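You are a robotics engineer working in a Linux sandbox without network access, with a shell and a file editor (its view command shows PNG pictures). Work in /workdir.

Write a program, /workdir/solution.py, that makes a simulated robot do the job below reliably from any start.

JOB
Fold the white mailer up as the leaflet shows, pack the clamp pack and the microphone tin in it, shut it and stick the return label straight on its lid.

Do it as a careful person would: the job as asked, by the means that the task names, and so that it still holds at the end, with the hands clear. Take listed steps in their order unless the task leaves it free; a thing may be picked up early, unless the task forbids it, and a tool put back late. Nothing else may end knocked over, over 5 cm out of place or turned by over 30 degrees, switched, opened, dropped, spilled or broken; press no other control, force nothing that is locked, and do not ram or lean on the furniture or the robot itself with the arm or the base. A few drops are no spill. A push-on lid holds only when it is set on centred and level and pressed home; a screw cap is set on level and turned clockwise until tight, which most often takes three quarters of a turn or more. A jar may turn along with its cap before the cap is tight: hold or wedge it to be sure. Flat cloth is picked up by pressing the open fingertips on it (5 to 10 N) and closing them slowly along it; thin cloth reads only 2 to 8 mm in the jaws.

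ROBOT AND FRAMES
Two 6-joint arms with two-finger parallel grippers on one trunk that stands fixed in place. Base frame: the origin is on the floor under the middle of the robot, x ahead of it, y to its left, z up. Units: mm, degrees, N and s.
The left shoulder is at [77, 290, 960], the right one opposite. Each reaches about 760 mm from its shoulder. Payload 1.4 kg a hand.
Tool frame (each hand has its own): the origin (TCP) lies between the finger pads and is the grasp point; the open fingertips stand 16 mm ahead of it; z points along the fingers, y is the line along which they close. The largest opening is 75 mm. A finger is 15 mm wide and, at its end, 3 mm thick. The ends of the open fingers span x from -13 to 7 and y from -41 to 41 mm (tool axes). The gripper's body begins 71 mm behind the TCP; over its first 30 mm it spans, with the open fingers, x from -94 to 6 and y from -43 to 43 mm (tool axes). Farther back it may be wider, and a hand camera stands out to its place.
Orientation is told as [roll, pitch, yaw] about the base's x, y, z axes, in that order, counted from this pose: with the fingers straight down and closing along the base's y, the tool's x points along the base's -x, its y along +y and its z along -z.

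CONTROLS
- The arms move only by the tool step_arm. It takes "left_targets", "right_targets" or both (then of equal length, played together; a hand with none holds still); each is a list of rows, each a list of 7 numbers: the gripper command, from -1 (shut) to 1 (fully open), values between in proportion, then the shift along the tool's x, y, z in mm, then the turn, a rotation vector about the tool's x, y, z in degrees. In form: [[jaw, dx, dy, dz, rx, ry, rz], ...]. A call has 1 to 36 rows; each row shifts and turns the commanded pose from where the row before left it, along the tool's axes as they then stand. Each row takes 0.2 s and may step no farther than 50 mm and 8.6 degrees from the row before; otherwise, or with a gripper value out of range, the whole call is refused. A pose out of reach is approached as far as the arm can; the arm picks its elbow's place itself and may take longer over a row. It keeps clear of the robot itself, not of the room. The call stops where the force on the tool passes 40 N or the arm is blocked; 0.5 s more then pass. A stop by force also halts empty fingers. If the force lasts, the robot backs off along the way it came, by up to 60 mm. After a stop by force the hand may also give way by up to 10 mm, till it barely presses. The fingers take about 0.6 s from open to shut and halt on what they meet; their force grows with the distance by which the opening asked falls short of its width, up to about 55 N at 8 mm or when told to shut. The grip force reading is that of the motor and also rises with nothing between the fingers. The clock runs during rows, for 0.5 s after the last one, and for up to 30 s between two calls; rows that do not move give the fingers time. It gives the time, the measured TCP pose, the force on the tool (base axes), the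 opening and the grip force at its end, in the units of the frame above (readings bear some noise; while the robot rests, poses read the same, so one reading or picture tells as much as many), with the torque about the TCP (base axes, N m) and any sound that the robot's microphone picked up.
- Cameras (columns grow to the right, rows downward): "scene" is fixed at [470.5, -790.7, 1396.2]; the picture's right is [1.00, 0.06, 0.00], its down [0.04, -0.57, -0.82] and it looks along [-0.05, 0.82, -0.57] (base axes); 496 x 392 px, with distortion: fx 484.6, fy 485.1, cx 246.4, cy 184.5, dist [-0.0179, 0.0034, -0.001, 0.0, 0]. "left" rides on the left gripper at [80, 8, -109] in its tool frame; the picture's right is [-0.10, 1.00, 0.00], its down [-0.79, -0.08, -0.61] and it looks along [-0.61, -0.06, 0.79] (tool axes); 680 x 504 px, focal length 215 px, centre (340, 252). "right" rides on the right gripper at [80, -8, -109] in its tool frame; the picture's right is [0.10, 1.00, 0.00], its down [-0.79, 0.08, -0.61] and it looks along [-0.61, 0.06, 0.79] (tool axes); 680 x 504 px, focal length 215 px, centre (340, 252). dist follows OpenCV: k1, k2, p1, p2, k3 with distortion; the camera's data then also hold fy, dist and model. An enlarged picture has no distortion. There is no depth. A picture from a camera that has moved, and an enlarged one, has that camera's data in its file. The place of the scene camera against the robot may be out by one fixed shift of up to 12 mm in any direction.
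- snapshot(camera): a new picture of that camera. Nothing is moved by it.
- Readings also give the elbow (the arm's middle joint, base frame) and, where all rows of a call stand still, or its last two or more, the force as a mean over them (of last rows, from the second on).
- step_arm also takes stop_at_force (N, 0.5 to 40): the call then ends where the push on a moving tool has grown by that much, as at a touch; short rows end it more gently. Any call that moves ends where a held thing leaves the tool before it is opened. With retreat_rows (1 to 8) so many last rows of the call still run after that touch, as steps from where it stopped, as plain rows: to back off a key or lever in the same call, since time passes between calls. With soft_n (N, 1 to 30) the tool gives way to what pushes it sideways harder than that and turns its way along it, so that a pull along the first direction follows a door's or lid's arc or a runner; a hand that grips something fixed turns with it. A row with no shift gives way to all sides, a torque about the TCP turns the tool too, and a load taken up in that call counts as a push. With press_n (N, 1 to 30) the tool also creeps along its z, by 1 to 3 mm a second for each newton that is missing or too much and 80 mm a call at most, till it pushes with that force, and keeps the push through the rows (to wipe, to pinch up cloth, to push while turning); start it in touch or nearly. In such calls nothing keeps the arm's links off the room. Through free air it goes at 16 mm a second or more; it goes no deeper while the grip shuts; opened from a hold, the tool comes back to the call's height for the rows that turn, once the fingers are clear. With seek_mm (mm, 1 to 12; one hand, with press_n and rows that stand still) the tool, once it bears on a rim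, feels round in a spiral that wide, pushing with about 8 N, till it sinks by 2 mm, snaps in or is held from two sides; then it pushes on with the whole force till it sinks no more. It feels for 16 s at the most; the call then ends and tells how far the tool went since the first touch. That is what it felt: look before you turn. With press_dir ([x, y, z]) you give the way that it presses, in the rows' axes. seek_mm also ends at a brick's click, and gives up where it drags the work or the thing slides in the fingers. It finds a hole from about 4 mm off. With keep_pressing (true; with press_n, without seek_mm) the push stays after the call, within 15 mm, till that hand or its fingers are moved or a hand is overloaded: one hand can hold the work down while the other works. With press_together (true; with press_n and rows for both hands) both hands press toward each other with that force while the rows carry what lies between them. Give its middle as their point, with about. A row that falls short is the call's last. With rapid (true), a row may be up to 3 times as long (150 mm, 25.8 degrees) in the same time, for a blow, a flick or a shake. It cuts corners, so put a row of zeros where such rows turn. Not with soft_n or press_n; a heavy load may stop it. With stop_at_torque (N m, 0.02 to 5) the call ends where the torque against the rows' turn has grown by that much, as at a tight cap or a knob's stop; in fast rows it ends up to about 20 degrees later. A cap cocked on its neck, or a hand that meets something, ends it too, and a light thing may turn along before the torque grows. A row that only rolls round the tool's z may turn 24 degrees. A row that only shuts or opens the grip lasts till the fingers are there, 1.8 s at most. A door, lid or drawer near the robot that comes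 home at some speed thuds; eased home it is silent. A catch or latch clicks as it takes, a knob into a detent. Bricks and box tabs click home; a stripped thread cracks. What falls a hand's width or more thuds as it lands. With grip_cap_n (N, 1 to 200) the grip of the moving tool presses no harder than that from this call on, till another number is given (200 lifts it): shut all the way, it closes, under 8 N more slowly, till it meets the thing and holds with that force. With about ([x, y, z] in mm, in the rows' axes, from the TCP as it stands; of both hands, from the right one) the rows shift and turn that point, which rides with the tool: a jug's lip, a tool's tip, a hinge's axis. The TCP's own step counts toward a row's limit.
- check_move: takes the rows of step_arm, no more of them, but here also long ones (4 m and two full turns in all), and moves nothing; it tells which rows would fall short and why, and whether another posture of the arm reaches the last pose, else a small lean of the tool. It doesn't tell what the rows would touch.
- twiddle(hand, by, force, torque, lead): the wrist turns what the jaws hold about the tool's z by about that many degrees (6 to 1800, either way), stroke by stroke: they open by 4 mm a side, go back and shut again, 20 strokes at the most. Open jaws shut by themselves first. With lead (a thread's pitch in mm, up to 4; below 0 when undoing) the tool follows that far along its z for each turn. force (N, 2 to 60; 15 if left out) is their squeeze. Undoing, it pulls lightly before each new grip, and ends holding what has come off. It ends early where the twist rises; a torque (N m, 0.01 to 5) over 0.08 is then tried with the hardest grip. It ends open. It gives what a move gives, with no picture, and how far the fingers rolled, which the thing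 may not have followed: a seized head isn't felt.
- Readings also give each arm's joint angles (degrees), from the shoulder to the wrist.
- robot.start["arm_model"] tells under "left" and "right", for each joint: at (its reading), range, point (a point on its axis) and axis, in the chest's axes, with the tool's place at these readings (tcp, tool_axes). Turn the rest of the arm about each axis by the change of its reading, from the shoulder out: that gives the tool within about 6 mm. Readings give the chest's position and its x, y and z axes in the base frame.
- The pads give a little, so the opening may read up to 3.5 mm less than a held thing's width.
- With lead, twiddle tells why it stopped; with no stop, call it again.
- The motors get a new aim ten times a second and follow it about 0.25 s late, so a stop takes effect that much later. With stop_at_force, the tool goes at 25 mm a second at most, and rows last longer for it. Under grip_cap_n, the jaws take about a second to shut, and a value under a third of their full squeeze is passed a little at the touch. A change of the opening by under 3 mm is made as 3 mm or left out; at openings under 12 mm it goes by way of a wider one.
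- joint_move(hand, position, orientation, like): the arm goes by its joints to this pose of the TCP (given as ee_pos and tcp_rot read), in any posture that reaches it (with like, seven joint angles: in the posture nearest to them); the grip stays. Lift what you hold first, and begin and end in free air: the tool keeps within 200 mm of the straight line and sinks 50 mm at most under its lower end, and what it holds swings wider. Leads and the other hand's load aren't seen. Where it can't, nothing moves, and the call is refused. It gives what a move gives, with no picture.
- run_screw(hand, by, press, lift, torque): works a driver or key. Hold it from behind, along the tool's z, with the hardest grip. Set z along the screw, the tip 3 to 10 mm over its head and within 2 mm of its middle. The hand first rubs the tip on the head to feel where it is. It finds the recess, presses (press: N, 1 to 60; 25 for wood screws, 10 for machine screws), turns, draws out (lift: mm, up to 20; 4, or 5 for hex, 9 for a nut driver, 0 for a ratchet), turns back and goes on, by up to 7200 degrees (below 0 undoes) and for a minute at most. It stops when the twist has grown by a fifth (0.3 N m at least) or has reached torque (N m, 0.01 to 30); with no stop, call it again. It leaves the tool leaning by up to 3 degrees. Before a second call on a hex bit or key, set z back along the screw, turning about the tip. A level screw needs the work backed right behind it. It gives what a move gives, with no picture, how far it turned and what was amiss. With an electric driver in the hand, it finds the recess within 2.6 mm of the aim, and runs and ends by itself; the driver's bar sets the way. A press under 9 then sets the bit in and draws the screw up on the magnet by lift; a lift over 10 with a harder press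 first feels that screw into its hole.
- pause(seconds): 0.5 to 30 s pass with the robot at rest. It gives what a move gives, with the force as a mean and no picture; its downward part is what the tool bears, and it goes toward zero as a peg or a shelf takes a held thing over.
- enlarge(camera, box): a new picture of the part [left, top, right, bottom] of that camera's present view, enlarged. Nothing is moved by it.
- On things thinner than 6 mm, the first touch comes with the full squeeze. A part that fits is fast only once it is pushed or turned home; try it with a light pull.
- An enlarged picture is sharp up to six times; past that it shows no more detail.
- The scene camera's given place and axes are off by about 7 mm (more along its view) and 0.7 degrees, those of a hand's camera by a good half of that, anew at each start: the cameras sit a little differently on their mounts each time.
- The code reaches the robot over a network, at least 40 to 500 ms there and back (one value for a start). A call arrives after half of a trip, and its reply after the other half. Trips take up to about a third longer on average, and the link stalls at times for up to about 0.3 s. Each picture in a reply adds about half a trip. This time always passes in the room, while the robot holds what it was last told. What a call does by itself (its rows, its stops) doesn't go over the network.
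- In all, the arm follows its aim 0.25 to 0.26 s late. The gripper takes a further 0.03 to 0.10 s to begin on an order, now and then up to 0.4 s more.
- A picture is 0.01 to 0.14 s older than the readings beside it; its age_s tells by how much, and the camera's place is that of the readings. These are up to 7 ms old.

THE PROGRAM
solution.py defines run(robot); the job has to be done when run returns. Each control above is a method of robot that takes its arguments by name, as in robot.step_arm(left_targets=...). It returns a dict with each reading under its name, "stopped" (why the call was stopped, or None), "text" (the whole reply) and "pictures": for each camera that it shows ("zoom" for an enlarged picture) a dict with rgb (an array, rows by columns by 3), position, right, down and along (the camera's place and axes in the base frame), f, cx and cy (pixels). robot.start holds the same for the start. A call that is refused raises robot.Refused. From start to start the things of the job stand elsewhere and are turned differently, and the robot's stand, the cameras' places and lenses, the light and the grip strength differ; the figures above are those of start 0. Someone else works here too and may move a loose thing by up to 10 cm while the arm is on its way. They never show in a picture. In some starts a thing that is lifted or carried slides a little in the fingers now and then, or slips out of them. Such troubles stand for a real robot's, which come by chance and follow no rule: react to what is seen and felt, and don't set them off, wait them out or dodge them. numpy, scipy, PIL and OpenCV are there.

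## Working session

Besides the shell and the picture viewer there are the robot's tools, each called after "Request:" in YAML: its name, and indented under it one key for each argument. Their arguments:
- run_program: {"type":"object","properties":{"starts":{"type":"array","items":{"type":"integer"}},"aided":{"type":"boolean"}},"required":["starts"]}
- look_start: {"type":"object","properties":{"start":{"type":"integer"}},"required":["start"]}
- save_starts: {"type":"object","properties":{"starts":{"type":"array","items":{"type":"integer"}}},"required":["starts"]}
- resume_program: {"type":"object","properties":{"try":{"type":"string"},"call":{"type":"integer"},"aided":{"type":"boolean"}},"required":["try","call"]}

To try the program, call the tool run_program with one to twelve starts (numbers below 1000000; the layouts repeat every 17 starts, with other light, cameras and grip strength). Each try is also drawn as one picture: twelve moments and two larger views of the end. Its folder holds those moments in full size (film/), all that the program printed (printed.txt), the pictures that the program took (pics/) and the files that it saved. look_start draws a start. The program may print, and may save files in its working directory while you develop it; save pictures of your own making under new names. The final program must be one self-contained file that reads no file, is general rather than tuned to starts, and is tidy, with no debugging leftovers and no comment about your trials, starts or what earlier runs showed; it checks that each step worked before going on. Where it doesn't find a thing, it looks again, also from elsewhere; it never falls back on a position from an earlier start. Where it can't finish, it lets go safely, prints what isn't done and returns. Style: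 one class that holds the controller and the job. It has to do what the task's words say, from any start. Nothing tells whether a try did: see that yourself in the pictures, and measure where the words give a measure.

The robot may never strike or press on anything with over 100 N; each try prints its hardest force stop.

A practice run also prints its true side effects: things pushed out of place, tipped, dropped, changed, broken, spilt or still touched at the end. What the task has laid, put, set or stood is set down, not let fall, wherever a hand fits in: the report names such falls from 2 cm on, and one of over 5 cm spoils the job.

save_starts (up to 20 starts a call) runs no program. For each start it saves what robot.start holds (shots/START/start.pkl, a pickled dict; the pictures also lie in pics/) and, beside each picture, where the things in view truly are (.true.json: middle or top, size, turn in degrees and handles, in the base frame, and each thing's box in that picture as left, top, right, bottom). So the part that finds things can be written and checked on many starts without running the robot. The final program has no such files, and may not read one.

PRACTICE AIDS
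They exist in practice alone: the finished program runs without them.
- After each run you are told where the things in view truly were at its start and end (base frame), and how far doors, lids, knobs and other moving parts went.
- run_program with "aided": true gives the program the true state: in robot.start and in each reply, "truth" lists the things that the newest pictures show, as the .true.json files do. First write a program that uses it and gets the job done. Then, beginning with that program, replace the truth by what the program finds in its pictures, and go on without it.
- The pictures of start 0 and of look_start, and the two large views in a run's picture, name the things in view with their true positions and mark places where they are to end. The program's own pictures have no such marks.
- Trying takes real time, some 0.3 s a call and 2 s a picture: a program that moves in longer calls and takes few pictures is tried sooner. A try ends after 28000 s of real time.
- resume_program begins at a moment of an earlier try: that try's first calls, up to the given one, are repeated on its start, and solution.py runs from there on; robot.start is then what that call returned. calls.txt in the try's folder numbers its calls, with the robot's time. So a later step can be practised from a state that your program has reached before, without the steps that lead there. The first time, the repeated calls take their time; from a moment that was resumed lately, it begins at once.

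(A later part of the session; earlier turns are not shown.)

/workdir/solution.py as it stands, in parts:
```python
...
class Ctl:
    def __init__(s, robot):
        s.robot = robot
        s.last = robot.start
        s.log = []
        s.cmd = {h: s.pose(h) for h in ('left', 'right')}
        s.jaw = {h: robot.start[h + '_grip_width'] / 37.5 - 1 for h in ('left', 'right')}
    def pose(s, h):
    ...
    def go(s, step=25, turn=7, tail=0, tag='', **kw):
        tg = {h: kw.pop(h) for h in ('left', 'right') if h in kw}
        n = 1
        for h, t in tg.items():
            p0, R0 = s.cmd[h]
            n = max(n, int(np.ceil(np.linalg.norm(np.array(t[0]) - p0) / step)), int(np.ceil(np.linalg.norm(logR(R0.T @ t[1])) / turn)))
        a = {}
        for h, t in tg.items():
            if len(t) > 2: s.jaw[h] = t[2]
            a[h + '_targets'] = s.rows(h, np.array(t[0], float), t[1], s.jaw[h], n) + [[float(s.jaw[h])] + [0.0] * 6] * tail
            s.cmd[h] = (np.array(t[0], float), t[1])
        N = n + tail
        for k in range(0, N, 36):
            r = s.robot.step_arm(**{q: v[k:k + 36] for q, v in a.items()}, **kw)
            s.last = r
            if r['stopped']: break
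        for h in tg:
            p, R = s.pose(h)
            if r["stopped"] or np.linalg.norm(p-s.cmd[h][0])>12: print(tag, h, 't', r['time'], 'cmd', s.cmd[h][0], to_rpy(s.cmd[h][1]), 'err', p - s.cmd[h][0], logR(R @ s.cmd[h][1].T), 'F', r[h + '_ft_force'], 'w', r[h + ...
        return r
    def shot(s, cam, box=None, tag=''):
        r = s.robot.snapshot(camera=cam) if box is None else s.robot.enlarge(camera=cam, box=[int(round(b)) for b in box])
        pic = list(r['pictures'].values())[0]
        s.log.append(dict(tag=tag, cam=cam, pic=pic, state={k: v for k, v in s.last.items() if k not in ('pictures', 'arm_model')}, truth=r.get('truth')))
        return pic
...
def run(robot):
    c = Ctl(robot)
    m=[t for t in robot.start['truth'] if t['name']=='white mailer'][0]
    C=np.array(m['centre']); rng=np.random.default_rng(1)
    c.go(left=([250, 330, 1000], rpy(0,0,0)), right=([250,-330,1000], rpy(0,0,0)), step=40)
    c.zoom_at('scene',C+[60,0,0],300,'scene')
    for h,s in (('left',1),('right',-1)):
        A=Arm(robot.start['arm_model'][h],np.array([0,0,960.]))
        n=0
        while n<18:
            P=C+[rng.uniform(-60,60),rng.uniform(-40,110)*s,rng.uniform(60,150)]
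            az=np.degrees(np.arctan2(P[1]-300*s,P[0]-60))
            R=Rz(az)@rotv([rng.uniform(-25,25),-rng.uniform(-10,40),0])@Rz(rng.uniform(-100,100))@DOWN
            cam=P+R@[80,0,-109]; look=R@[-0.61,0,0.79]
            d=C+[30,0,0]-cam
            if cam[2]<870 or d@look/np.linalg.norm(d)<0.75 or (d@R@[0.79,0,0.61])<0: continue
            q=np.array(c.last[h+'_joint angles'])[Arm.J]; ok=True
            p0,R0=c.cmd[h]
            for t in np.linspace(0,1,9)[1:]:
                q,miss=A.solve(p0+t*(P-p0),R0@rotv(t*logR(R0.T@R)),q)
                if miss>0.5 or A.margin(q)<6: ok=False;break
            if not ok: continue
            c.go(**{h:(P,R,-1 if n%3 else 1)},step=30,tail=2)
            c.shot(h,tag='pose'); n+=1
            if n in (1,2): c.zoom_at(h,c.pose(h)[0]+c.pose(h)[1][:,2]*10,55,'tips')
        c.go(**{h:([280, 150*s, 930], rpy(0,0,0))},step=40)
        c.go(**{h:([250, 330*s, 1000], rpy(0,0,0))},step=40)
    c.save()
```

View /workdir/tmp/a.jpg

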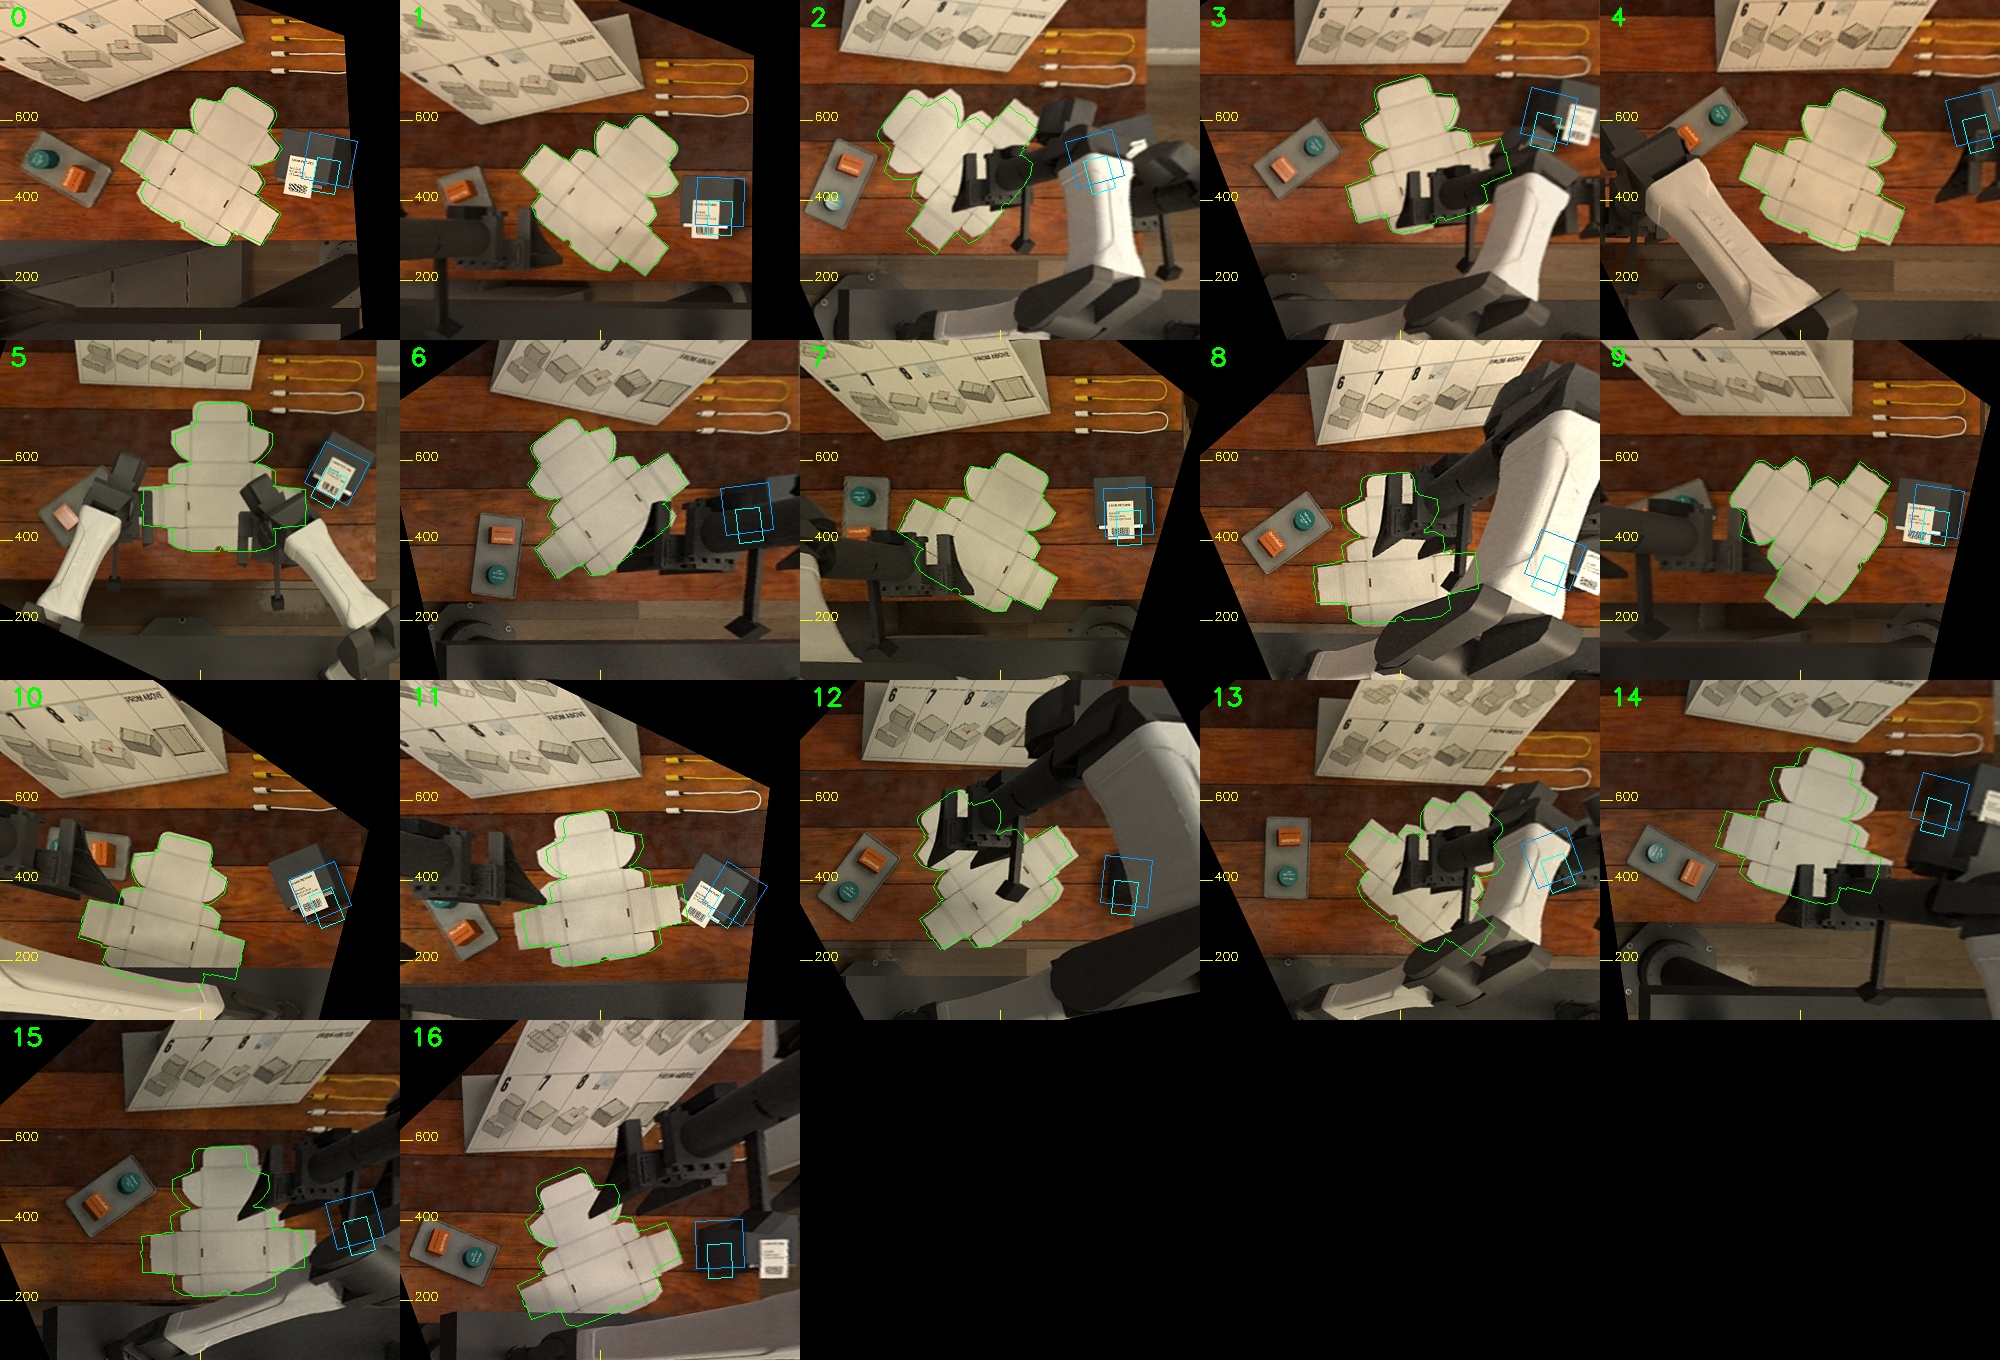

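```bash
cd /workdir
cat > dev/core.py <<'E'
import numpy as np
import cv2
from scipy.optimize import least_squares
from scipy.spatial.transform import Rotation

HANDS = ('left', 'right')
SIDE = {'left': 1, 'right': -1}
JOINTS = [0, 1, 3, 4, 5, 6]
DOWN = np.diag([-1.0, 1.0, -1.0])
TIP = np.array([1.0, 0.0, 16.0])
TABLE = 740.0
CARD = 3.0
HALF_OUTLINE = [(260.3, 0), (260.3, 46), (258.8, 53.5), (254, 61.2), (246.5, 66.1), (239, 67.6), (210, 67.6), (209.5, 73.1),
                (202.5, 73.2), (185.5, 120.4), (154.2, 120.4), (141.4, 112.6), (130.8, 104.6), (122.1, 96.1), (116, 87.3),
                (113, 80.2), (107, 81.3), (105.6, 102.7), (91.3, 127.6), (59.2, 127.7), (55, 123.6), (53.3, 123.6), (53.3, 141.4),
                (49.1, 141.8), (45.9, 202.5), (10.3, 202.5), (7.8, 205.6), (-7.8, 205.6), (-10.3, 202.5), (-45.9, 202.5),
                (-49.1, 141.8), (-53.3, 141.4), (-53.3, 123.6), (-55, 123.6), (-59.2, 127.7), (-91.3, 127.6), (-105.6, 102.7),
                (-107, 81.3), (-109, 80.8), (-109, 11), (-103.4, 9.4), (-99.4, 5.4), (-98, 0)]
OUTLINE = np.array(HALF_OUTLINE + [(u, -v) for u, v in HALF_OUTLINE[-2:0:-1]])


def turn(x=0.0, y=0.0, z=0.0):
    """The rotation matrix of a rotation vector in degrees."""
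    return Rotation.from_rotvec([x, y, z], degrees=True).as_matrix()


def turn_of(R):
    """The rotation vector, in degrees, of a rotation matrix."""
    return Rotation.from_matrix(R).as_rotvec(degrees=True)


def unit(v):
    return np.asarray(v, float) / np.linalg.norm(v)


class MailerJob:
    def __init__(self, robot):
        self.robot = robot
        self.state = robot.start
        self.arm = {h: self.read_arm(h) for h in HANDS}
        self.offset = {h: np.zeros(6) for h in HANDS}
        self.command = {h: self.reading(h) for h in HANDS}
        self.jaw = {h: self.state[h + '_grip_width'] for h in HANDS}
        self.mount = {}
        for h in HANDS:
            p, R = self.reading(h)
            cp, cR = self.given_camera(self.state['pictures'][h])
            self.mount[h] = (R.T @ (cp - p), R.T @ cR)
        self.box_p, self.box_R = np.zeros(3), np.eye(3)

    # ---------------------------------------------------------------- kinematics

    def read_arm(self, hand):
        model = self.state['arm_model'][hand]
        chest = np.array(self.state['chest position'])
        axis = np.array([unit(a) for a in np.array(model['axis'])[JOINTS]])
        low, high = np.array(model['range'])[JOINTS].T
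        return dict(at=np.array(model['at'])[JOINTS], low=low, high=high, axis=axis,
                    point=np.array(model['point'])[JOINTS] + chest,
                    cross=np.array([np.cross(np.eye(3), a) for a in axis]), tcp=np.array(model['tcp']) + chest,
                    tool=Rotation.from_matrix(np.array(model['tool_axes']).T).as_matrix())

    def chain(self, hand, q):
        """The TCP's pose and the joints' points and axes at these joint angles."""
        arm = self.arm[hand]
        R, t = np.eye(3), np.zeros(3)
        points, axes = [], []
        for K, a, p, d in zip(arm['cross'], arm['axis'], arm['point'], np.radians(q - arm['at'])):
            points.append(R @ p + t)
            axes.append(R @ a)
            M = np.eye(3) + np.sin(d) * K + (1 - np.cos(d)) * K @ K
            t = t + R @ (p - M @ p)
            R = R @ M
        return R @ arm['tcp'] + t, R @ arm['tool'], np.array(points), np.array(axes)

    def solve(self, hand, p, R, q):
        """Joint angles near q for a TCP pose, and by how many mm the pose is missed."""
        arm = self.arm[hand]
        for _ in range(60):
            pq, Rq, points, axes = self.chain(hand, q)
            e = np.r_[p - pq, 150 * np.radians(turn_of(R @ Rq.T))]
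            miss = np.linalg.norm(e)
            if miss < 0.05:
                break
            J = np.hstack([np.cross(axes, pq - points), 150 * axes]).T
            dq = np.degrees(J.T @ np.linalg.solve(J @ J.T + (20 + miss) * np.eye(6), e))
            new = np.clip(q + dq * min(1, 25 / np.abs(dq).max()), arm['low'], arm['high'])
            if np.abs(new - q).max() < 0.005:
                break
            q = new
        return q, miss

    def margin(self, hand, q):
        return min((q - self.arm[hand]['low']).min(), (self.arm[hand]['high'] - q).min())

    def joints(self, hand):
        return np.array(self.state[hand + '_joint angles'])[JOINTS]

    def reading(self, hand):
        R = Rotation.from_euler('xyz', self.state[hand + '_tcp_rot'], degrees=True).as_matrix() @ DOWN
        return np.array(self.state[hand + '_ee_pos']), R

    def corrected(self, hand, p, R, q, offset):
        """The true TCP pose that belongs to a pose and joint angles as they are read."""
        p0, R0 = self.chain(hand, q)[:2]
        p1, R1 = self.chain(hand, q + offset)[:2]
        return p + p1 - p0, R1 @ R0.T @ R

    def tip(self, hand):
        """The true pose of the point between the fingertips."""
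        p, R = self.corrected(hand, *self.reading(hand), self.joints(hand), self.offset[hand])
        return p + R @ TIP, R

    def aim(self, hand):
        """The true pose of the fingertips that is now commanded."""
        p, R = self.command[hand]
        p, R = self.corrected(hand, p, R, self.solve(hand, p, R, self.joints(hand))[0], self.offset[hand])
        return p + R @ TIP, R

    # ---------------------------------------------------------------- motion

    def track(self, hand, poses, step, swing):
        """The TCP commands, row by row, that take the fingertips through these true poses."""
        p0, R0 = self.aim(hand)
        q = self.joints(hand) + self.offset[hand]
        out = []
        for p1, R1 in poses:
            w = turn_of(R0.T @ R1)
            n = max(1, int(np.ceil(np.linalg.norm(p1 - p0) / step)), int(np.ceil(np.linalg.norm(w) / swing)))
            for s in np.arange(1, n + 1) / n:
                R = R0 @ turn(*(s * w))
                q, miss = self.solve(hand, p0 + s * (p1 - p0) - R @ TIP, R, q)
                if miss > 1.0 or self.margin(hand, q - self.offset[hand]) < 1.0:
                    return None
                out.append(self.chain(hand, q - self.offset[hand])[:2])
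            p0, R0 = p1, R1
        return out

    def move(self, left=None, right=None, jaw=None, step=30.0, swing=7.0, rest=0, **options):
        """Take the fingertips of one hand or both through lists of true poses."""
        tracks = {h: self.track(h, poses, step, swing) for h, poses in zip(HANDS, (left, right)) if poses is not None}
        if any(t is None for t in tracks.values()):
            raise RuntimeError('a pose is out of reach')
        self.jaw.update(jaw or {})
        n = max(len(t) for t in tracks.values()) + rest
        rows = {}
        for h, track in tracks.items():
            p0, R0 = self.command[h]
            rows[h] = []
            for p, R in track + [track[-1] if track else (p0, R0)] * (n - len(track)):
                row = np.r_[np.clip(self.jaw[h] / 37.5 - 1, -1, 1), R0.T @ (p - p0), turn_of(R0.T @ R)]
                rows[h].append([round(float(x), 5) for x in row])
                p0, R0 = p, R
            self.command[h] = (p0, R0)
        for k in range(0, n, 36):
            self.state = self.robot.step_arm(**{h + '_targets': r[k:k + 36] for h, r in rows.items()}, **options)
            if self.state['stopped'] or 'out of reach' in self.state['text']:
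                for h in rows:
                    self.command[h] = self.reading(h)
                return self.state['stopped'] or 'out of reach'
        return None

    def go(self, hand, *poses, jaw=None, **options):
        return self.move(**{hand: list(poses)}, jaw=None if jaw is None else {hand: jaw}, **options)

    def settle(self, hand, p, R, within=1.0, tries=3):
        """Bring the fingertips to a pose in free air, making up for the joints' friction."""
        for _ in range(tries):
            error = p - self.tip(hand)[0]
            if np.linalg.norm(error) < within:
                break
            self.go(hand, (self.aim(hand)[0] + error, R), rest=1)

    def force(self, hand):
        return np.array(self.state[hand + '_ft_force'])

    def at(self, u, v, z):
        """The place in the room of a point in the mailer's frame, z above the table."""
        return self.box_p + self.box_R @ np.array([u, v, z], float)

    def local(self, p):
        return self.box_R.T @ (p - self.box_p)

    # ---------------------------------------------------------------- cameras

    @staticmethod
    def given_camera(picture):
        axes = np.c_[picture['right'], picture['down'], picture['along']]
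        return np.array(picture['position']), Rotation.from_matrix(axes).as_matrix()

    def camera(self, hand):
        p, R = self.tip(hand)
        return p + R @ (self.mount[hand][0] - TIP), R @ self.mount[hand][1]

    def look(self, camera, box=None):
        """A new picture, with the camera's pose as well as it is known."""
        if box is None:
            reply = self.robot.snapshot(camera=camera)
        else:
            reply = self.robot.enlarge(camera=camera, box=[int(round(b)) for b in box])
        picture = dict(next(iter(reply['pictures'].values())))
        picture['p'], picture['R'] = self.given_camera(picture)
        if camera != 'scene':
            picture['p'], picture['R'] = self.camera(camera)
        self.on_look(camera, picture, reply)
        return picture

    @staticmethod
    def project(picture, points):
        X = (np.asarray(points, float) - picture['p']) @ picture['R']
        return np.array([picture['cx'], picture['cy']]) + picture['f'] * X[..., :2] / np.maximum(X[..., 2:], 1.0)

    @staticmethod
    def sample(image, uv):
        uv = (uv - 0.5).astype(np.float32)
        return cv2.remap(image, uv[..., 0], uv[..., 1], cv2.INTER_LINEAR, borderMode=cv2.BORDER_CONSTANT,
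                         borderValue=(np.nan,) * 4)

    @staticmethod
    def rim_points(outline, step=6.0):
        """Points along a closed outline, with their outward normals."""
        points, normals = [], []
        for a, b in zip(outline, np.roll(outline, -1, 0)):
            length = np.linalg.norm(b - a)
            if length >= 7:
                t = (b - a) / length
                n = max(1, int((length - 4) / step))
                for s in (np.arange(n) + 0.5) / n * (length - 4) + 2:
                    points.append(a + t * s)
                    normals.append([t[1], -t[0]])
        return np.array(points), np.array(normals)

    def fit_blank(self, picture, reaches=(30, 20, 12, 6, 4, 3, 3)):
        """The pose of the flat blank in the camera's axes, from its outline, and the number of points that fit."""
        R, t = picture['R'].T @ self.box_R, picture['R'].T @ (self.box_p - picture['p'])
        rgb = cv2.GaussianBlur(picture['rgb'].astype(np.float32), (0, 0), 0.7)
        rim, normal = self.rim_points(OUTLINE)
        outward = np.c_[normal, np.zeros(len(rim))]
        f, centre = picture['f'], np.array([picture['cx'], picture['cy']])

        def pixel(X):
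            return centre + f * X[:, :2] / np.maximum(X[:, 2:], 1.0)

        for reach in reaches:
            facing = (((-R.T @ t)[:2] - rim) * normal).sum(1) > 0
            P = np.c_[rim, np.where(facing, 0.0, CARD)]
            X = P @ R.T + t
            uv = pixel(X)
            n = (pixel(X + np.cross([0, 0, 1], outward) @ R.T) - uv) @ np.array([[0, -1], [1, 0]])
            n *= (np.sign(((pixel(X + outward @ R.T) - uv) * n).sum(1)) / (np.linalg.norm(n, axis=1) + 1e-9))[:, None]
            s = np.arange(-reach - 3, reach + 3.01, 0.5)
            strip = self.sample(rgb, uv[:, None] + s[None, :, None] * n[:, None])
            red, blue = strip[..., 0], strip[..., 2]
            fall = np.nan_to_num(blue[:, 4:-8] - blue[:, 8:-4])
            inside, outside = blue[:, :-12], blue[:, 12:]
            valid = (outside < 0.5 * inside) & (outside < 0.62 * red[:, 12:]) & (inside > 0.55 * red[:, :-12]) & (inside > 50)
            k = (fall * valid * np.exp(-0.5 * (s[6:-6] / reach) ** 2)).argmax(1)
            i = np.arange(len(k))
            good = (fall[i, k] * valid[i, k] > 15) & (X[:, 2] > 20) & (k > 0) & (k < fall.shape[1] - 1)
            if good.sum() < 20:
                return R, t, 0
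            k = np.clip(k, 1, fall.shape[1] - 2)
            a, b, c = fall[i, k - 1], fall[i, k], fall[i, k + 1]
            shift = s[6:-6][k] + 0.5 * np.clip(0.5 * (a - c) / np.minimum(a - 2 * b + c, -1e-3), -1, 1)
            seen, n, P = (uv + n * shift[:, None])[good], n[good], P[good]
            for _ in range(6):
                X = P @ R.T + t
                r = ((seen - pixel(X)) * n).sum(1)
                g = f * np.c_[n / X[:, 2:], -(n * X[:, :2]).sum(1) / X[:, 2] ** 2]
                J = np.c_[np.cross(X, g), g]
                w = 1 / (1 + (r / max(0.5, reach / 6)) ** 2)
                dx = np.linalg.solve(J.T @ (J * w[:, None]) + np.diag([1e3] * 3 + [1e-2] * 3), J.T @ (w * r))
                M = Rotation.from_rotvec(dx[:3]).as_matrix()
                R, t = M @ R, M @ t + dx[3:]
        return R, t, int((np.abs(r) < 1).sum())

    # ---------------------------------------------------------------- calibration

    def stance(self, hand, p, lean=0.0, side=0.0, roll=0.0):
        """An orientation whose fingers lean away from the shoulder by `lean` and point to the left by `side`."""
        away = p - self.arm[hand]['point'][0]
        return turn(z=np.degrees(np.arctan2(away[1], away[0]))) @ turn(side, -lean) @ turn(z=roll) @ DOWN

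    def park(self, hand):
        return np.array([250.0, 330.0 * SIDE[hand], 985.0]), DOWN

    def calibrate(self):
        """Find the joints' offsets, the hand cameras' places and the blank's pose from views of the blank."""
        views = []
        for h in HANDS:
            s = SIDE[h]
            for u, v, z, lean, side, roll in ((-20, 90, 130, 5, 0, 20), (10, 20, 120, 25, -15, -70), (0, 40, 90, 15, 20, -85),
                                              (0, 90, 100, 0, 0, 0), (30, 30, 130, 30, 0, 10), (30, 20, 90, 20, -15, 75),
                                              (20, 70, 110, 10, 15, 85), (0, 20, 80, 15, 0, 30)):
                p = self.box_p + [u, s * v, z]
                for more in (0, 8, 16):
                    R = self.stance(h, p, lean + more, s * side, s * roll)
                    if self.track(h, [(p, R)], 30, 7):
                        break
                else:
                    continue
                self.go(h, (p, R), jaw=0, rest=1)
                R_seen, t_seen, n = self.fit_blank(self.look(h))
                if n > 60:
                    views.append((h, *self.reading(h), self.joints(h), R_seen, t_seen))
            self.go(h, self.park(h), step=40)
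        mount, box_p, box_R = dict(self.mount), self.box_p, self.box_R

        def apply(x):
            for h, y in zip(HANDS, (x[:12], x[12:24])):
                self.offset[h] = y[:6] + [0, 0, 0.7, -1.6, 0, 0]
                self.mount[h] = (mount[h][0] + y[6:9], turn(*y[9:]) @ mount[h][1])
            self.box_p, self.box_R = box_p + [x[24], x[25], 0], turn(z=x[26]) @ box_R

        def errors(x):
            apply(x)
            out = [x * np.r_[np.tile([1.5] * 3 + [0.6] * 3 + [0.2] * 3 + [1.5] * 3, 2), 0.02, 0.02, 0.05]]
            for h, p, R, q, R_seen, t_seen in views:
                p, R = self.corrected(h, p, R, q, self.offset[h])
                cp, cR = p + R @ self.mount[h][0], R @ self.mount[h][1]
                M = self.box_R @ R_seen.T @ cR.T
                out.append(np.r_[self.box_p + M @ (p - cp - cR @ t_seen) - p, 3 * turn_of(M)])
            return np.concatenate(out)

        fit = least_squares(errors, np.zeros(27), loss='soft_l1', f_scale=2.0)
        apply(fit.x)
        print('calibrated on %d views to %.1f mm' % (len(views), np.std(fit.fun[27:])), fit.x)
E
cat > dev/devtools.py <<'E'

import pickle, base64
np.set_printoptions(precision=1, suppress=True, linewidth=200)
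SHORT={'front wall':'F','back wall':'B','lid':'lid','tuck flap':'flap','left front ear':'LFe','right front ear':'RFe','left back ear':'LBe','right back ear':'RBe','left outer wall':'Lo','right outer wall':'Ro','left wall top':'Lt','right wall top':'Rt','left inner wall':'Li','right inner wall':'Ri','left lid wing':'Lw','right lid wing':'Rw'}
class Dev(MailerJob):
    def __init__(s, robot):
        s.log=[]; s.ncall=0; s.tag=''
        class W:
            def __getattr__(w, n):
                a=getattr(robot,n)
                if n in ('start','Refused'): return a
                def f(**k):
                    s.ncall+=1; r=a(**k)
                    if 'truth' in r: s.truth=r['truth']
                    for line in r['text'].split('\n'):
                        if any(x in line for x in ('sound','heard','click','stopped','reach','thud')): print('   !',s.ncall,line[:200])
                    return r
                return f
        st=dict(robot.start)
        if 'arm_model' not in st or 'left' not in st.get('pictures',{}) or st['time']>0:
            s.robot=W(); s.state=st; s.truth=st.get('truth'); return
        super().__init__(W()); s.truth=st.get('truth')
    def on_look(s, camera, picture, reply):
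        s.log.append(dict(tag=s.tag,call=s.ncall,cam=camera,pic=picture,truth=reply.get('truth'),box=(s.box_p,s.box_R),tips={h:s.tip(h) for h in HANDS},jaw={h:s.state[h+'_grip_width'] for h in HANDS},q={h:s.joints(h) for h in HANDS},ang=dict(getattr(s,'angle',{}))))
    def T(s): return {t['name'].replace('white mailer ',''):t for t in s.truth or []}
    def ang(s):
        T=s.T(); o=' '.join(f"{v}={T[k]['now']:.0f}" for k,v in SHORT.items() if k in T and abs(T[k]['now'])>0.6)
        if 'white mailer' in T: m=T['white mailer']; o+=f" | box {m['centre']} {m['yaw']+90:.0f} tilt {m['tilt']}"
        return o
    def say(s, tag, *hands):
        o=f'{s.ncall:3d} {tag}'
        for h in hands:
            o+=f" {h[0]} tip{s.local(s.tip(h)[0])} aim{s.local(s.aim(h)[0])} F{s.box_R.T@s.force(h)} w{s.state[h+'_grip_width']:.1f}"
        print(o, s.ang())
    def zoom(s, P, half, tag='', cam='scene'):
        c=dict(s.scene0) if cam=='scene' else dict(f=215.,cx=340.,cy=252.,size=(504,680))
        if cam!='scene': c['p'],c['R']=s.camera(cam)
        u,v=s.project(c,P); z=(P-c['p'])@c['R'][:,2]; H,W=c['size']
        hw=min(half*c['f']/z,W/2-1); hh=hw*H/W
        u=np.clip(u,hw,W-hw); v=np.clip(v,hh,H-hh); s.tag=tag
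        return s.look(cam,[u-hw,v-hh,u+hw,v+hh])
    def box_from_truth(s):
        m=s.T()['white mailer']; s.box_p=np.array(m['centre'][:2]+[740.]); s.box_R=turn(z=m['yaw']+90)
        if not hasattr(s,'scene0'):
            c=dict(s.state['pictures']['scene']); c['p'],c['R']=s.given_camera(c); c['size']=c.pop('rgb').shape[:2]; s.scene0=c
    def mark(s, name):
        d={k:v for k,v in s.__dict__.items() if k not in ('robot','log','state','truth')}
        d['state']={k:v for k,v in s.state.items() if k not in ('pictures','truth')}
        pickle.dump(d,open(f'mark_{name}.pkl','wb')); print('MARK',name,'call',s.ncall)
    def restore(s):
        s.__dict__.update(pickle.loads(base64.b64decode(MARK))); s.log=[]
def run(robot):
    s=Dev(robot)
    try:
        if MARK: s.restore()
        experiment(s)
    finally:
        pickle.dump(s.log,open('log.pkl','wb'))
E
cat > mk.py <<'E'
import sys,base64
# mk.py exp.py [mark.pkl]
src=open('/workdir/dev/core.py').read()+open('/workdir/dev/devtools.py').read()
mark=base64.b64encode(open(sys.argv[2],'rb').read()).decode() if len(sys.argv)>2 else ''
src+=f'\nMARK={mark!r}\n'+open(sys.argv[1]).read()
compile(src,'solution.py','exec'); open('/workdir/solution.py','w').write(src)
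E
cat > dev/e4.py <<'E'
def experiment(s):
    s.box_from_truth()
    s.move(left=[s.park('left')],right=[s.park('right')],step=40)
    s.calibrate(); print(s.box_p,turn_of(s.box_R))
    s.zoom(s.at(0,0,20),230,'flat')
    s.mark('cal')
    for h in HANDS:
        p=s.at(10,40*SIDE[h],25); R=s.stance(h,p,20,0,0)
        s.go(h,(p+[0,0,40],R),(p,R),rest=1); s.say('above',h); s.settle(h,p,R); s.say('settled',h)
        for z in (15,10,7,4,2,0,-3,-6,-9,-12,-6,0,6,15):
            s.go(h,(s.at(10,40*SIDE[h],z),R),rest=2); s.say('z',h)
        s.go(h,(p+[0,0,60],R),s.park(h),step=40)
E
python3 mk.py dev/e4.py
```

```text
(no output)
```

Request:
run_program:
  starts: [11]
  aided: true

```text
start 11: the program ran to its end; ended at 118 s after 70 calls; force stops 0; side effects: none; picture: runs/007_start11/film.png
truly, at the start (base frame, mm): white mailer middle [311.0, -13.0, 741.0], turned -81.0 degrees; clamp pack middle [278.0, 298.0, 752.0], turned -55.0 degrees; white mailer inside top [315.0, -12.0, 743.0], turned -81.0 degrees; microphone tin middle [361.0, 347.0, 752.0], turned -59.0 degrees; return label middle [330.0, -316.0, 815.0], turned -122.0 degrees; white mailer right outer wall middle [328.0, -123.0, 741.0], turned to -0.0 degrees (shut 90.0, open 0.0); white mailer right wall top middle [333.0, -155.0, 741.0], turned to -0.0 degrees (shut 90.0, open 0.0); white mailer right front ear middle [249.0, -126.0, 741.0], turned to -0.0 degrees (shut 90.0, open 0.0); white mailer right back ear middle [404.0, -102.0, 741.0], turned to 0.0 degrees (shut 90.0, open 0.0); white mailer right inner wall middle [338.0, -185.0, 741.0], turned to -0.0 degrees (shut 90.0, open 0.0); white mailer front wall middle [232.0, -25.0, 741.0], turned to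 0.0 degrees (shut 90.0, open 0.0); white mailer back wall middle [390.0, 0.0, 741.0], turned to -0.0 degrees (shut 90.0, open 0.0); white mailer left inner wall middle [284.0, 160.0, 741.0], turned to -0.0 degrees (shut 90.0, open 0.0); white mailer left wall top middle [289.0, 130.0, 741.0], turned to -0.0 degrees (shut 90.0, open 0.0); white mailer left outer wall middle [294.0, 98.0, 741.0], turned to -0.0 degrees (shut 90.0, open 0.0); white mailer left back ear middle [373.0, 101.0, 741.0], turned to 0.0 degrees (shut 90.0, open 0.0)
truly, at the end (base frame, mm): white mailer middle [311.0, -13.0, 741.0], turned -81.0 degrees; clamp pack middle [278.0, 298.0, 752.0], turned -55.0 degrees; white mailer inside top [315.0, -12.0, 743.0], turned -81.0 degrees; microphone tin middle [361.0, 347.0, 752.0], turned -59.0 degrees; return label middle [330.0, -316.0, 815.0], turned -122.0 degrees; label feeder middle [364.0, -338.0, 777.0], turned -122.0 degrees; loan tray middle [319.0, 322.0, 744.0], turned -59.0 degrees; white mailer right inner wall middle [338.0, -185.0, 742.0], turned to -0.0 degrees (shut 90.0, open 0.0); white mailer left inner wall middle [284.0, 160.0, 741.0], turned to 0.0 degrees (shut 90.0, open 0.0); white mailer right wall top middle [333.0, -155.0, 742.0], turned to -0.0 degrees (shut 90.0, open 0.0); white mailer right front ear middle [249.0, -126.0, 742.0], turned to 0.0 degrees (shut 90.0, open 0.0); white mailer left wall top middle [289.0, 130.0, 741.0], turned to -0.0 degrees (shut 90.0, open 0.0); white mailer right outer wall middle [328.0, -123.0, 742.0], turned to 0.0 degrees (shut 90.0, open 0.0); white mailer left outer wall middle [294.0, 98.0, 741.0], turned to -0.0 degrees (shut 90.0, open 0.0); white mailer left front ear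 middle [218.0, 77.0, 742.0], turned to -0.0 degrees (shut 90.0, open 0.0); white mailer left back ear middle [373.0, 101.0, 742.0], turned to 0.0 degrees (shut 90.0, open 0.0)
truly, parts that move: white mailer right outer wall turns from 90 (shut) to 0 (open) degrees: -0 at the start, -0 to -0 on the way, 0 at the end; white mailer right wall top turns from 90 (shut) to 0 (open) degrees: -0 at the start, -0 to -0 on the way, -0 at the end; white mailer right front ear turns from 90 (shut) to 0 (open) degrees: -0 at the start, -0 to -0 on the way, 0 at the end; white mailer right back ear turns from 90 (shut) to 0 (open) degrees: 0 at the start, 0 to 0 on the way, 0 at the end; white mailer right inner wall turns from 90 (shut) to 0 (open) degrees: -0 at the start, -0 to -0 on the way, -0 at the end; white mailer front wall turns from 90 (shut) to 0 (open) degrees: 0 at the start, 0 to 0 on the way, 0 at the end; white mailer back wall turns from 90 (shut) to 0 (open) degrees: -0 at the start, -0 to -0 on the way, 0 at the end; white mailer left inner wall turns from 90 (shut) to 0 (open) degrees: -0 at the start, -0 to -0 on the way, 0 at the end
. -6.] F[-0.6  1.5  7.4] w0.0  | box [311.0, -13.0, 741.0] 9 tilt 0
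 47 z l tip[12.  38.1  4.8] aim[10. 40. -9.] F[-0.9  2.3  8.8] w0.0  | box [311.0, -13.0, 741.0] 9 tilt 0
 48 z l tip[11.9 38.   4.7] aim[ 10.  40. -12.] F[-1.6  3.1 11.6] w0.0  | box [311.0, -13.0, 741.0] 9 tilt 0
 49 z l tip[11.8 37.9  4.9] aim[10. 40. -6.] F[-1.   2.7  7.8] w0.0  | box [311.0, -13.0, 741.0] 9 tilt 0
 50 z l tip[11.8 37.9  5.2] aim[10. 40.  0.] F[-0.3  1.1  4.7] w0.0  | box [311.0, -13.0, 741.0] 9 tilt 0
 51 z l tip[11.8 37.9  5.3] aim[10. 40.  6.] F[ 0.8 -0.4  0.2] w0.0  | box [311.0, -13.0, 741.0] 9 tilt 0
 52 z l tip[ 8.9 42.1  9.6] aim[10. 40. 15.] F[ 1.3 -0.3 -1.6] w0.0  | box [311.0, -13.0, 742.0] 9 tilt 0
 54 above r tip[ 11.9 -39.8  29.5] aim[ 10. -40.  25.] F[ 1.  -0.9  1.9] w0.0  | box [311.0, -13.0, 742.0] 9 tilt 0
 55 settled r tip[ 10.4 -40.2  24.3] aim[  8.1 -40.2  20.5] F[ 0.1 -0.7  1.3] w0.0  | box [311.0, -13.0, 742.0] 9 tilt 0
 56 z r tip[ 10.7 -40.3  17.8] aim[ 10. -40.  15.] F[-0.5 -0.4  1.5] w0.0  | box [311.0, -13.0, 742.0] 9 tilt 0
 57 z r tip[ 11.7 -39.1  14. ] aim[ 10. -40.  10.] F[0.  0.2 1. ] w0.0  | box [311.0, -13.0, 742.0] 9 tilt 0
 58 z r tip[ 12.4 -38.8  11. ] aim[ 10. -40.   7.] F[0.1 0.3 2.6] w0.0  | box [311.0, -13.0, 742.0] 9 tilt 0
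 59 z r tip[ 11.7 -39.    8. ] aim[ 10. -40.   4.] F[-0.2 -0.2  1.8] w0.0  | box [311.0, -13.0, 742.0] 9 tilt 0
 60 z r tip[ 11.6 -39.2   6.5] aim[ 10. -40.   2.] F[ 0.3 -0.2  1.7] w0.0  | box [311.0, -13.0, 742.0] 9 tilt 0
 61 z r tip[ 11.8 -39.    5.5] aim[ 10. -40.   0.] F[0.4 0.6 2.9] w0.0  | box [311.0, -13.0, 741.0] 9 tilt 0
 62 z r tip[ 11.8 -38.9   5.3] aim[ 10. -40.  -3.] F[-0.9 -0.6  6.1] w0.0  | box [311.0, -13.0, 741.0] 9 tilt 0
 63 z r tip[ 11.8 -38.9   5.1] aim[ 10. -40.  -6.] F[-1.5 -1.6  7.9] w0.0  | box [311.0, -13.0, 741.0] 9 tilt 0
 64 z r tip[ 11.6 -39.    4.8] aim[ 10. -40.  -9.] F[-3.1 -2.6 10.3] w0.0  | box [311.0, -13.0, 741.0] 9 tilt 0
 65 z r tip[ 11.5 -38.7   4.6] aim[ 10. -40. -12.] F[-3.6 -2.2 11.8] w0.0  | box [311.0, -13.0, 741.0] 9 tilt 0
 66 z r tip[ 11.6 -39.    4.9] aim[ 10. -40.  -6.] F[-1.9 -0.1  8.8] w0.0  | box [311.0, -13.0, 741.0] 9 tilt 0
 67 z r tip[ 11.7 -38.9   5.3] aim[ 10. -40.   0.] F[-1.1 -1.9  5.4] w0.0  | box [311.0, -13.0, 741.0] 9 tilt 0
 68 z r tip[ 12.  -38.8   5.6] aim[ 10. -40.   6.] F[0.5 0.7 1.3] w0.0  | box [311.0, -13.0, 741.0] 9 tilt 0
 69 z r tip[  6.6 -42.5   9.6] aim[ 10. -40.  15.] F[ 0.7  0.5 -1.3] w0.0  | box [311.0, -13.0, 741.0] 9 tilt 0
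```

```bash
cd /workdir; d=$(ls -d runs/* | tail -1); cat $d/printed.txt | cut -c1-150 | head -24; ls $d
```

```text
calibrated on 16 views to 0.5 mm [ 0.6 -0.6 -0.  -0.3  1.4  2.3  0.3 -1.8  3.   0.2 -0.2 -0.2 -0.8 -0.3 -0.3  1.  -0.8  0.4 -0.7 -1.1 -3.3  0.2  0.3  
[315.6 -13.1 740. ] [0.  0.  8.3]
MARK cal call 36
 37 above l tip[12.6 38.2 30. ] aim[10. 40. 25.] F[0.2 0.6 2.1] w0.0  | box [311.0, -13.0, 741.0] 9 tilt 0
 38 settled l tip[10.3 39.8 24.9] aim[ 7.4 41.8 20. ] F[0.  0.3 1.1] w0.0  | box [311.0, -13.0, 741.0] 9 tilt 0
 39 z l tip[ 9.9 41.6 17.5] aim[10. 40. 15.] F[-1.5  1.6  1.4] w0.0  | box [311.0, -13.0, 741.0] 9 tilt 0
 40 z l tip[11.1 39.6 13.6] aim[10. 40. 10.] F[-1.2  1.7  1.2] w0.0  | box [311.0, -13.0, 741.0] 9 tilt 0
 41 z l tip[11.6 39.3 10.5] aim[10. 40.  7.] F[-0.1  0.1  1.5] w0.0  | box [311.0, -13.0, 741.0] 9 tilt 0
 42 z l tip[11.8 38.5  7.5] aim[10. 40.  4.] F[-0.7  0.6  1.2] w0.0  | box [311.0, -13.0, 741.0] 9 tilt 0
 43 z l tip[12.  38.   5.9] aim[10. 40.  2.] F[-0.2  1.3  1.7] w0.0  | box [311.0, -13.0, 741.0] 9 tilt 0
 44 z l tip[11.7 37.7  5.1] aim[10. 40.  0.] F[0.7 0.3 2.3] w0.0  | box [311.0, -13.0, 741.0] 9 tilt 0
 45 z l tip[11.8 37.9  4.9] aim[10. 40. -3.] F[0.  1.  3.8] w0.0  | box [311.0, -13.0, 741.0] 9 tilt 0
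 46 z l tip[11.8 37.9  4.7] aim[10. 40. -6.] F[-0.6  1.5  7.4] w0.0  | box [311.0, -13.0, 741.0] 9 tilt 0
 47 z l tip[12.  38.1  4.8] aim[10. 40. -9.] F[-0.9  2.3  8.8] w0.0  | box [311.0, -13.0, 741.0] 9 tilt 0
 48 z l tip[11.9 38.   4.7] aim[ 10.  40. -12.] F[-1.6  3.1 11.6] w0.0  | box [311.0, -13.0, 741.0] 9 tilt 0
 49 z l tip[11.8 37.9  4.9] aim[10. 40. -6.] F[-1.   2.7  7.8] w0.0  | box [311.0, -13.0, 741.0] 9 tilt 0
 50 z l tip[11.8 37.9  5.2] aim[10. 40.  0.] F[-0.3  1.1  4.7] w0.0  | box [311.0, -13.0, 741.0] 9 tilt 0
 51 z l tip[11.8 37.9  5.3] aim[10. 40.  6.] F[ 0.8 -0.4  0.2] w0.0  | box [311.0, -13.0, 741.0] 9 tilt 0
 52 z l tip[ 8.9 42.1  9.6] aim[10. 40. 15.] F[ 1.3 -0.3 -1.6] w0.0  | box [311.0, -13.0, 742.0] 9 tilt 0
 54 above r tip[ 11.9 -39.8  29.5] aim[ 10. -40.  25.] F[ 1.  -0.9  1.9] w0.0  | box [311.0, -13.0, 742.0] 9 tilt 0
 55 settled r tip[ 10.4 -40.2  24.3] aim[  8.1 -40.2  20.5] F[ 0.1 -0.7  1.3] w0.0  | box [311.0, -13.0, 742.0] 9 tilt 0
 56 z r tip[ 10.7 -40.3  17.8] aim[ 10. -40.  15.] F[-0.5 -0.4  1.5] w0.0  | box [311.0, -13.0, 742.0] 9 tilt 0
 57 z r tip[ 11.7 -39.1  14. ] aim[ 10. -40.  10.] F[0.  0.2 1. ] w0.0  | box [311.0, -13.0, 742.0] 9 tilt 0
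 58 z r tip[ 12.4 -38.8  11. ] aim[ 10. -40.   7.] F[0.1 0.3 2.6] w0.0  | box [311.0, -13.0, 742.0] 9 tilt 0
calls.txt
film
film.png
log.pkl
mark_cal.pkl
pics
printed.txt
solution.py
```

```bash
cd /workdir; cp runs/007_start11/mark_cal.pkl tmp/cal11.pkl; cat >> dev/core.py <<'E'

    def facing(self, fingers, camera):
        """The orientation with the fingers along one direction and the camera toward another (mailer's axes)."""
        z = unit(fingers)
        x = unit(camera - (camera @ z) * z)
        return self.box_R @ np.c_[x, np.cross(z, x), z]
E
cat > dev/e5.py <<'E'
def sd(a): return np.sin(np.radians(a))
def cd(a): return np.cos(np.radians(a))
def experiment(s):
    p=s.at(25,50,25); RL=s.stance('left',p,25,0,0)
    RL=s.facing([0,-0.5,-1],np.array([0,1.,0]))
    s.go('left',(p+[0,0,40],RL),(p,RL),rest=1)
    s.go('left',(s.at(25,50,-12),RL),rest=1); s.say('hold','left')
    R=s.facing([sd(20),0.35,-cd(20)],np.array([0,-1.,0]))
    p=s.at(-122,-50,15)
    s.go('right',(p+[0,0,60],R),(p,R),rest=1); s.settle('right',p,R); s.say('above','right')
    s.go('right',(s.at(-122,-50,-5),R),rest=1); s.say('down','right')
    for u in (-112,-106,-100,-94):
        s.go('right',(s.at(u,-50,-3),R),rest=1); s.say('push','right')
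    s.zoom(s.at(-60,0,20),170,'push'); s.mark('push')
    for a in (5,10,15,20,30,40,50,60):
        r=43
        s.go('right',(s.at(-51.4-r*cd(a),-50,1.5+r*sd(a)),R),rest=1); s.say(f'a{a}','right')
    s.zoom(s.at(-60,0,20),170,'up')
    s.go('right',(s.at(-130,-50,60),R),rest=3); s.say('off','right')
    s.zoom(s.at(-60,0,20),170,'off')
E
python3 mk.py dev/e5.py tmp/cal11.pkl
cat > show.py <<'E'
import sys,glob,pickle,cv2,numpy as np
# show.py [run] [idx list|tag] : montage of logged pictures
d=sorted(glob.glob('/workdir/runs/*'))[-1] if len(sys.argv)<2 or sys.argv[1]=='-' else sorted(glob.glob('/workdir/runs/'+sys.argv[1]+'*'))[-1]
L=pickle.load(open(d+'/log.pkl','rb'))
sel=list(range(len(L)))
if len(sys.argv)>2:
    a=sys.argv[2]
    sel=eval('sel['+a+']') if ':' in a else [int(x) for x in a.split(',')] if a.replace(',','').replace('-','').isdigit() else [i for i in sel if any(L[i]['tag'].startswith(t) for t in a.split(','))]
n=len(sel); cols=int(sys.argv[3]) if len(sys.argv)>3 else (3 if n<=9 else 4 if n<=16 else 5); w=min(600,1600//cols); h=int(w*0.76)
ims=[]
for i in sel:
    im=cv2.resize(L[i]['pic']['rgb'][...,::-1],(w,h),interpolation=cv2.INTER_AREA); im=(255*(im/255.)**0.8).astype(np.uint8)
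    cv2.putText(im,f"{i} c{L[i]['call']} {L[i]['cam'][0]} {L[i]['tag']}",(5,18),0,0.55,(0,255,0),2); ims.append(im)
while len(ims)%cols and n>cols: ims.append(np.zeros_like(ims[0]))
cv2.imwrite('/workdir/tmp/a.jpg',np.vstack([np.hstack(ims[k:k+cols]) for k in range(0,len(ims),cols)])); print(d,len(L))
E
```

```text
(no output)
```

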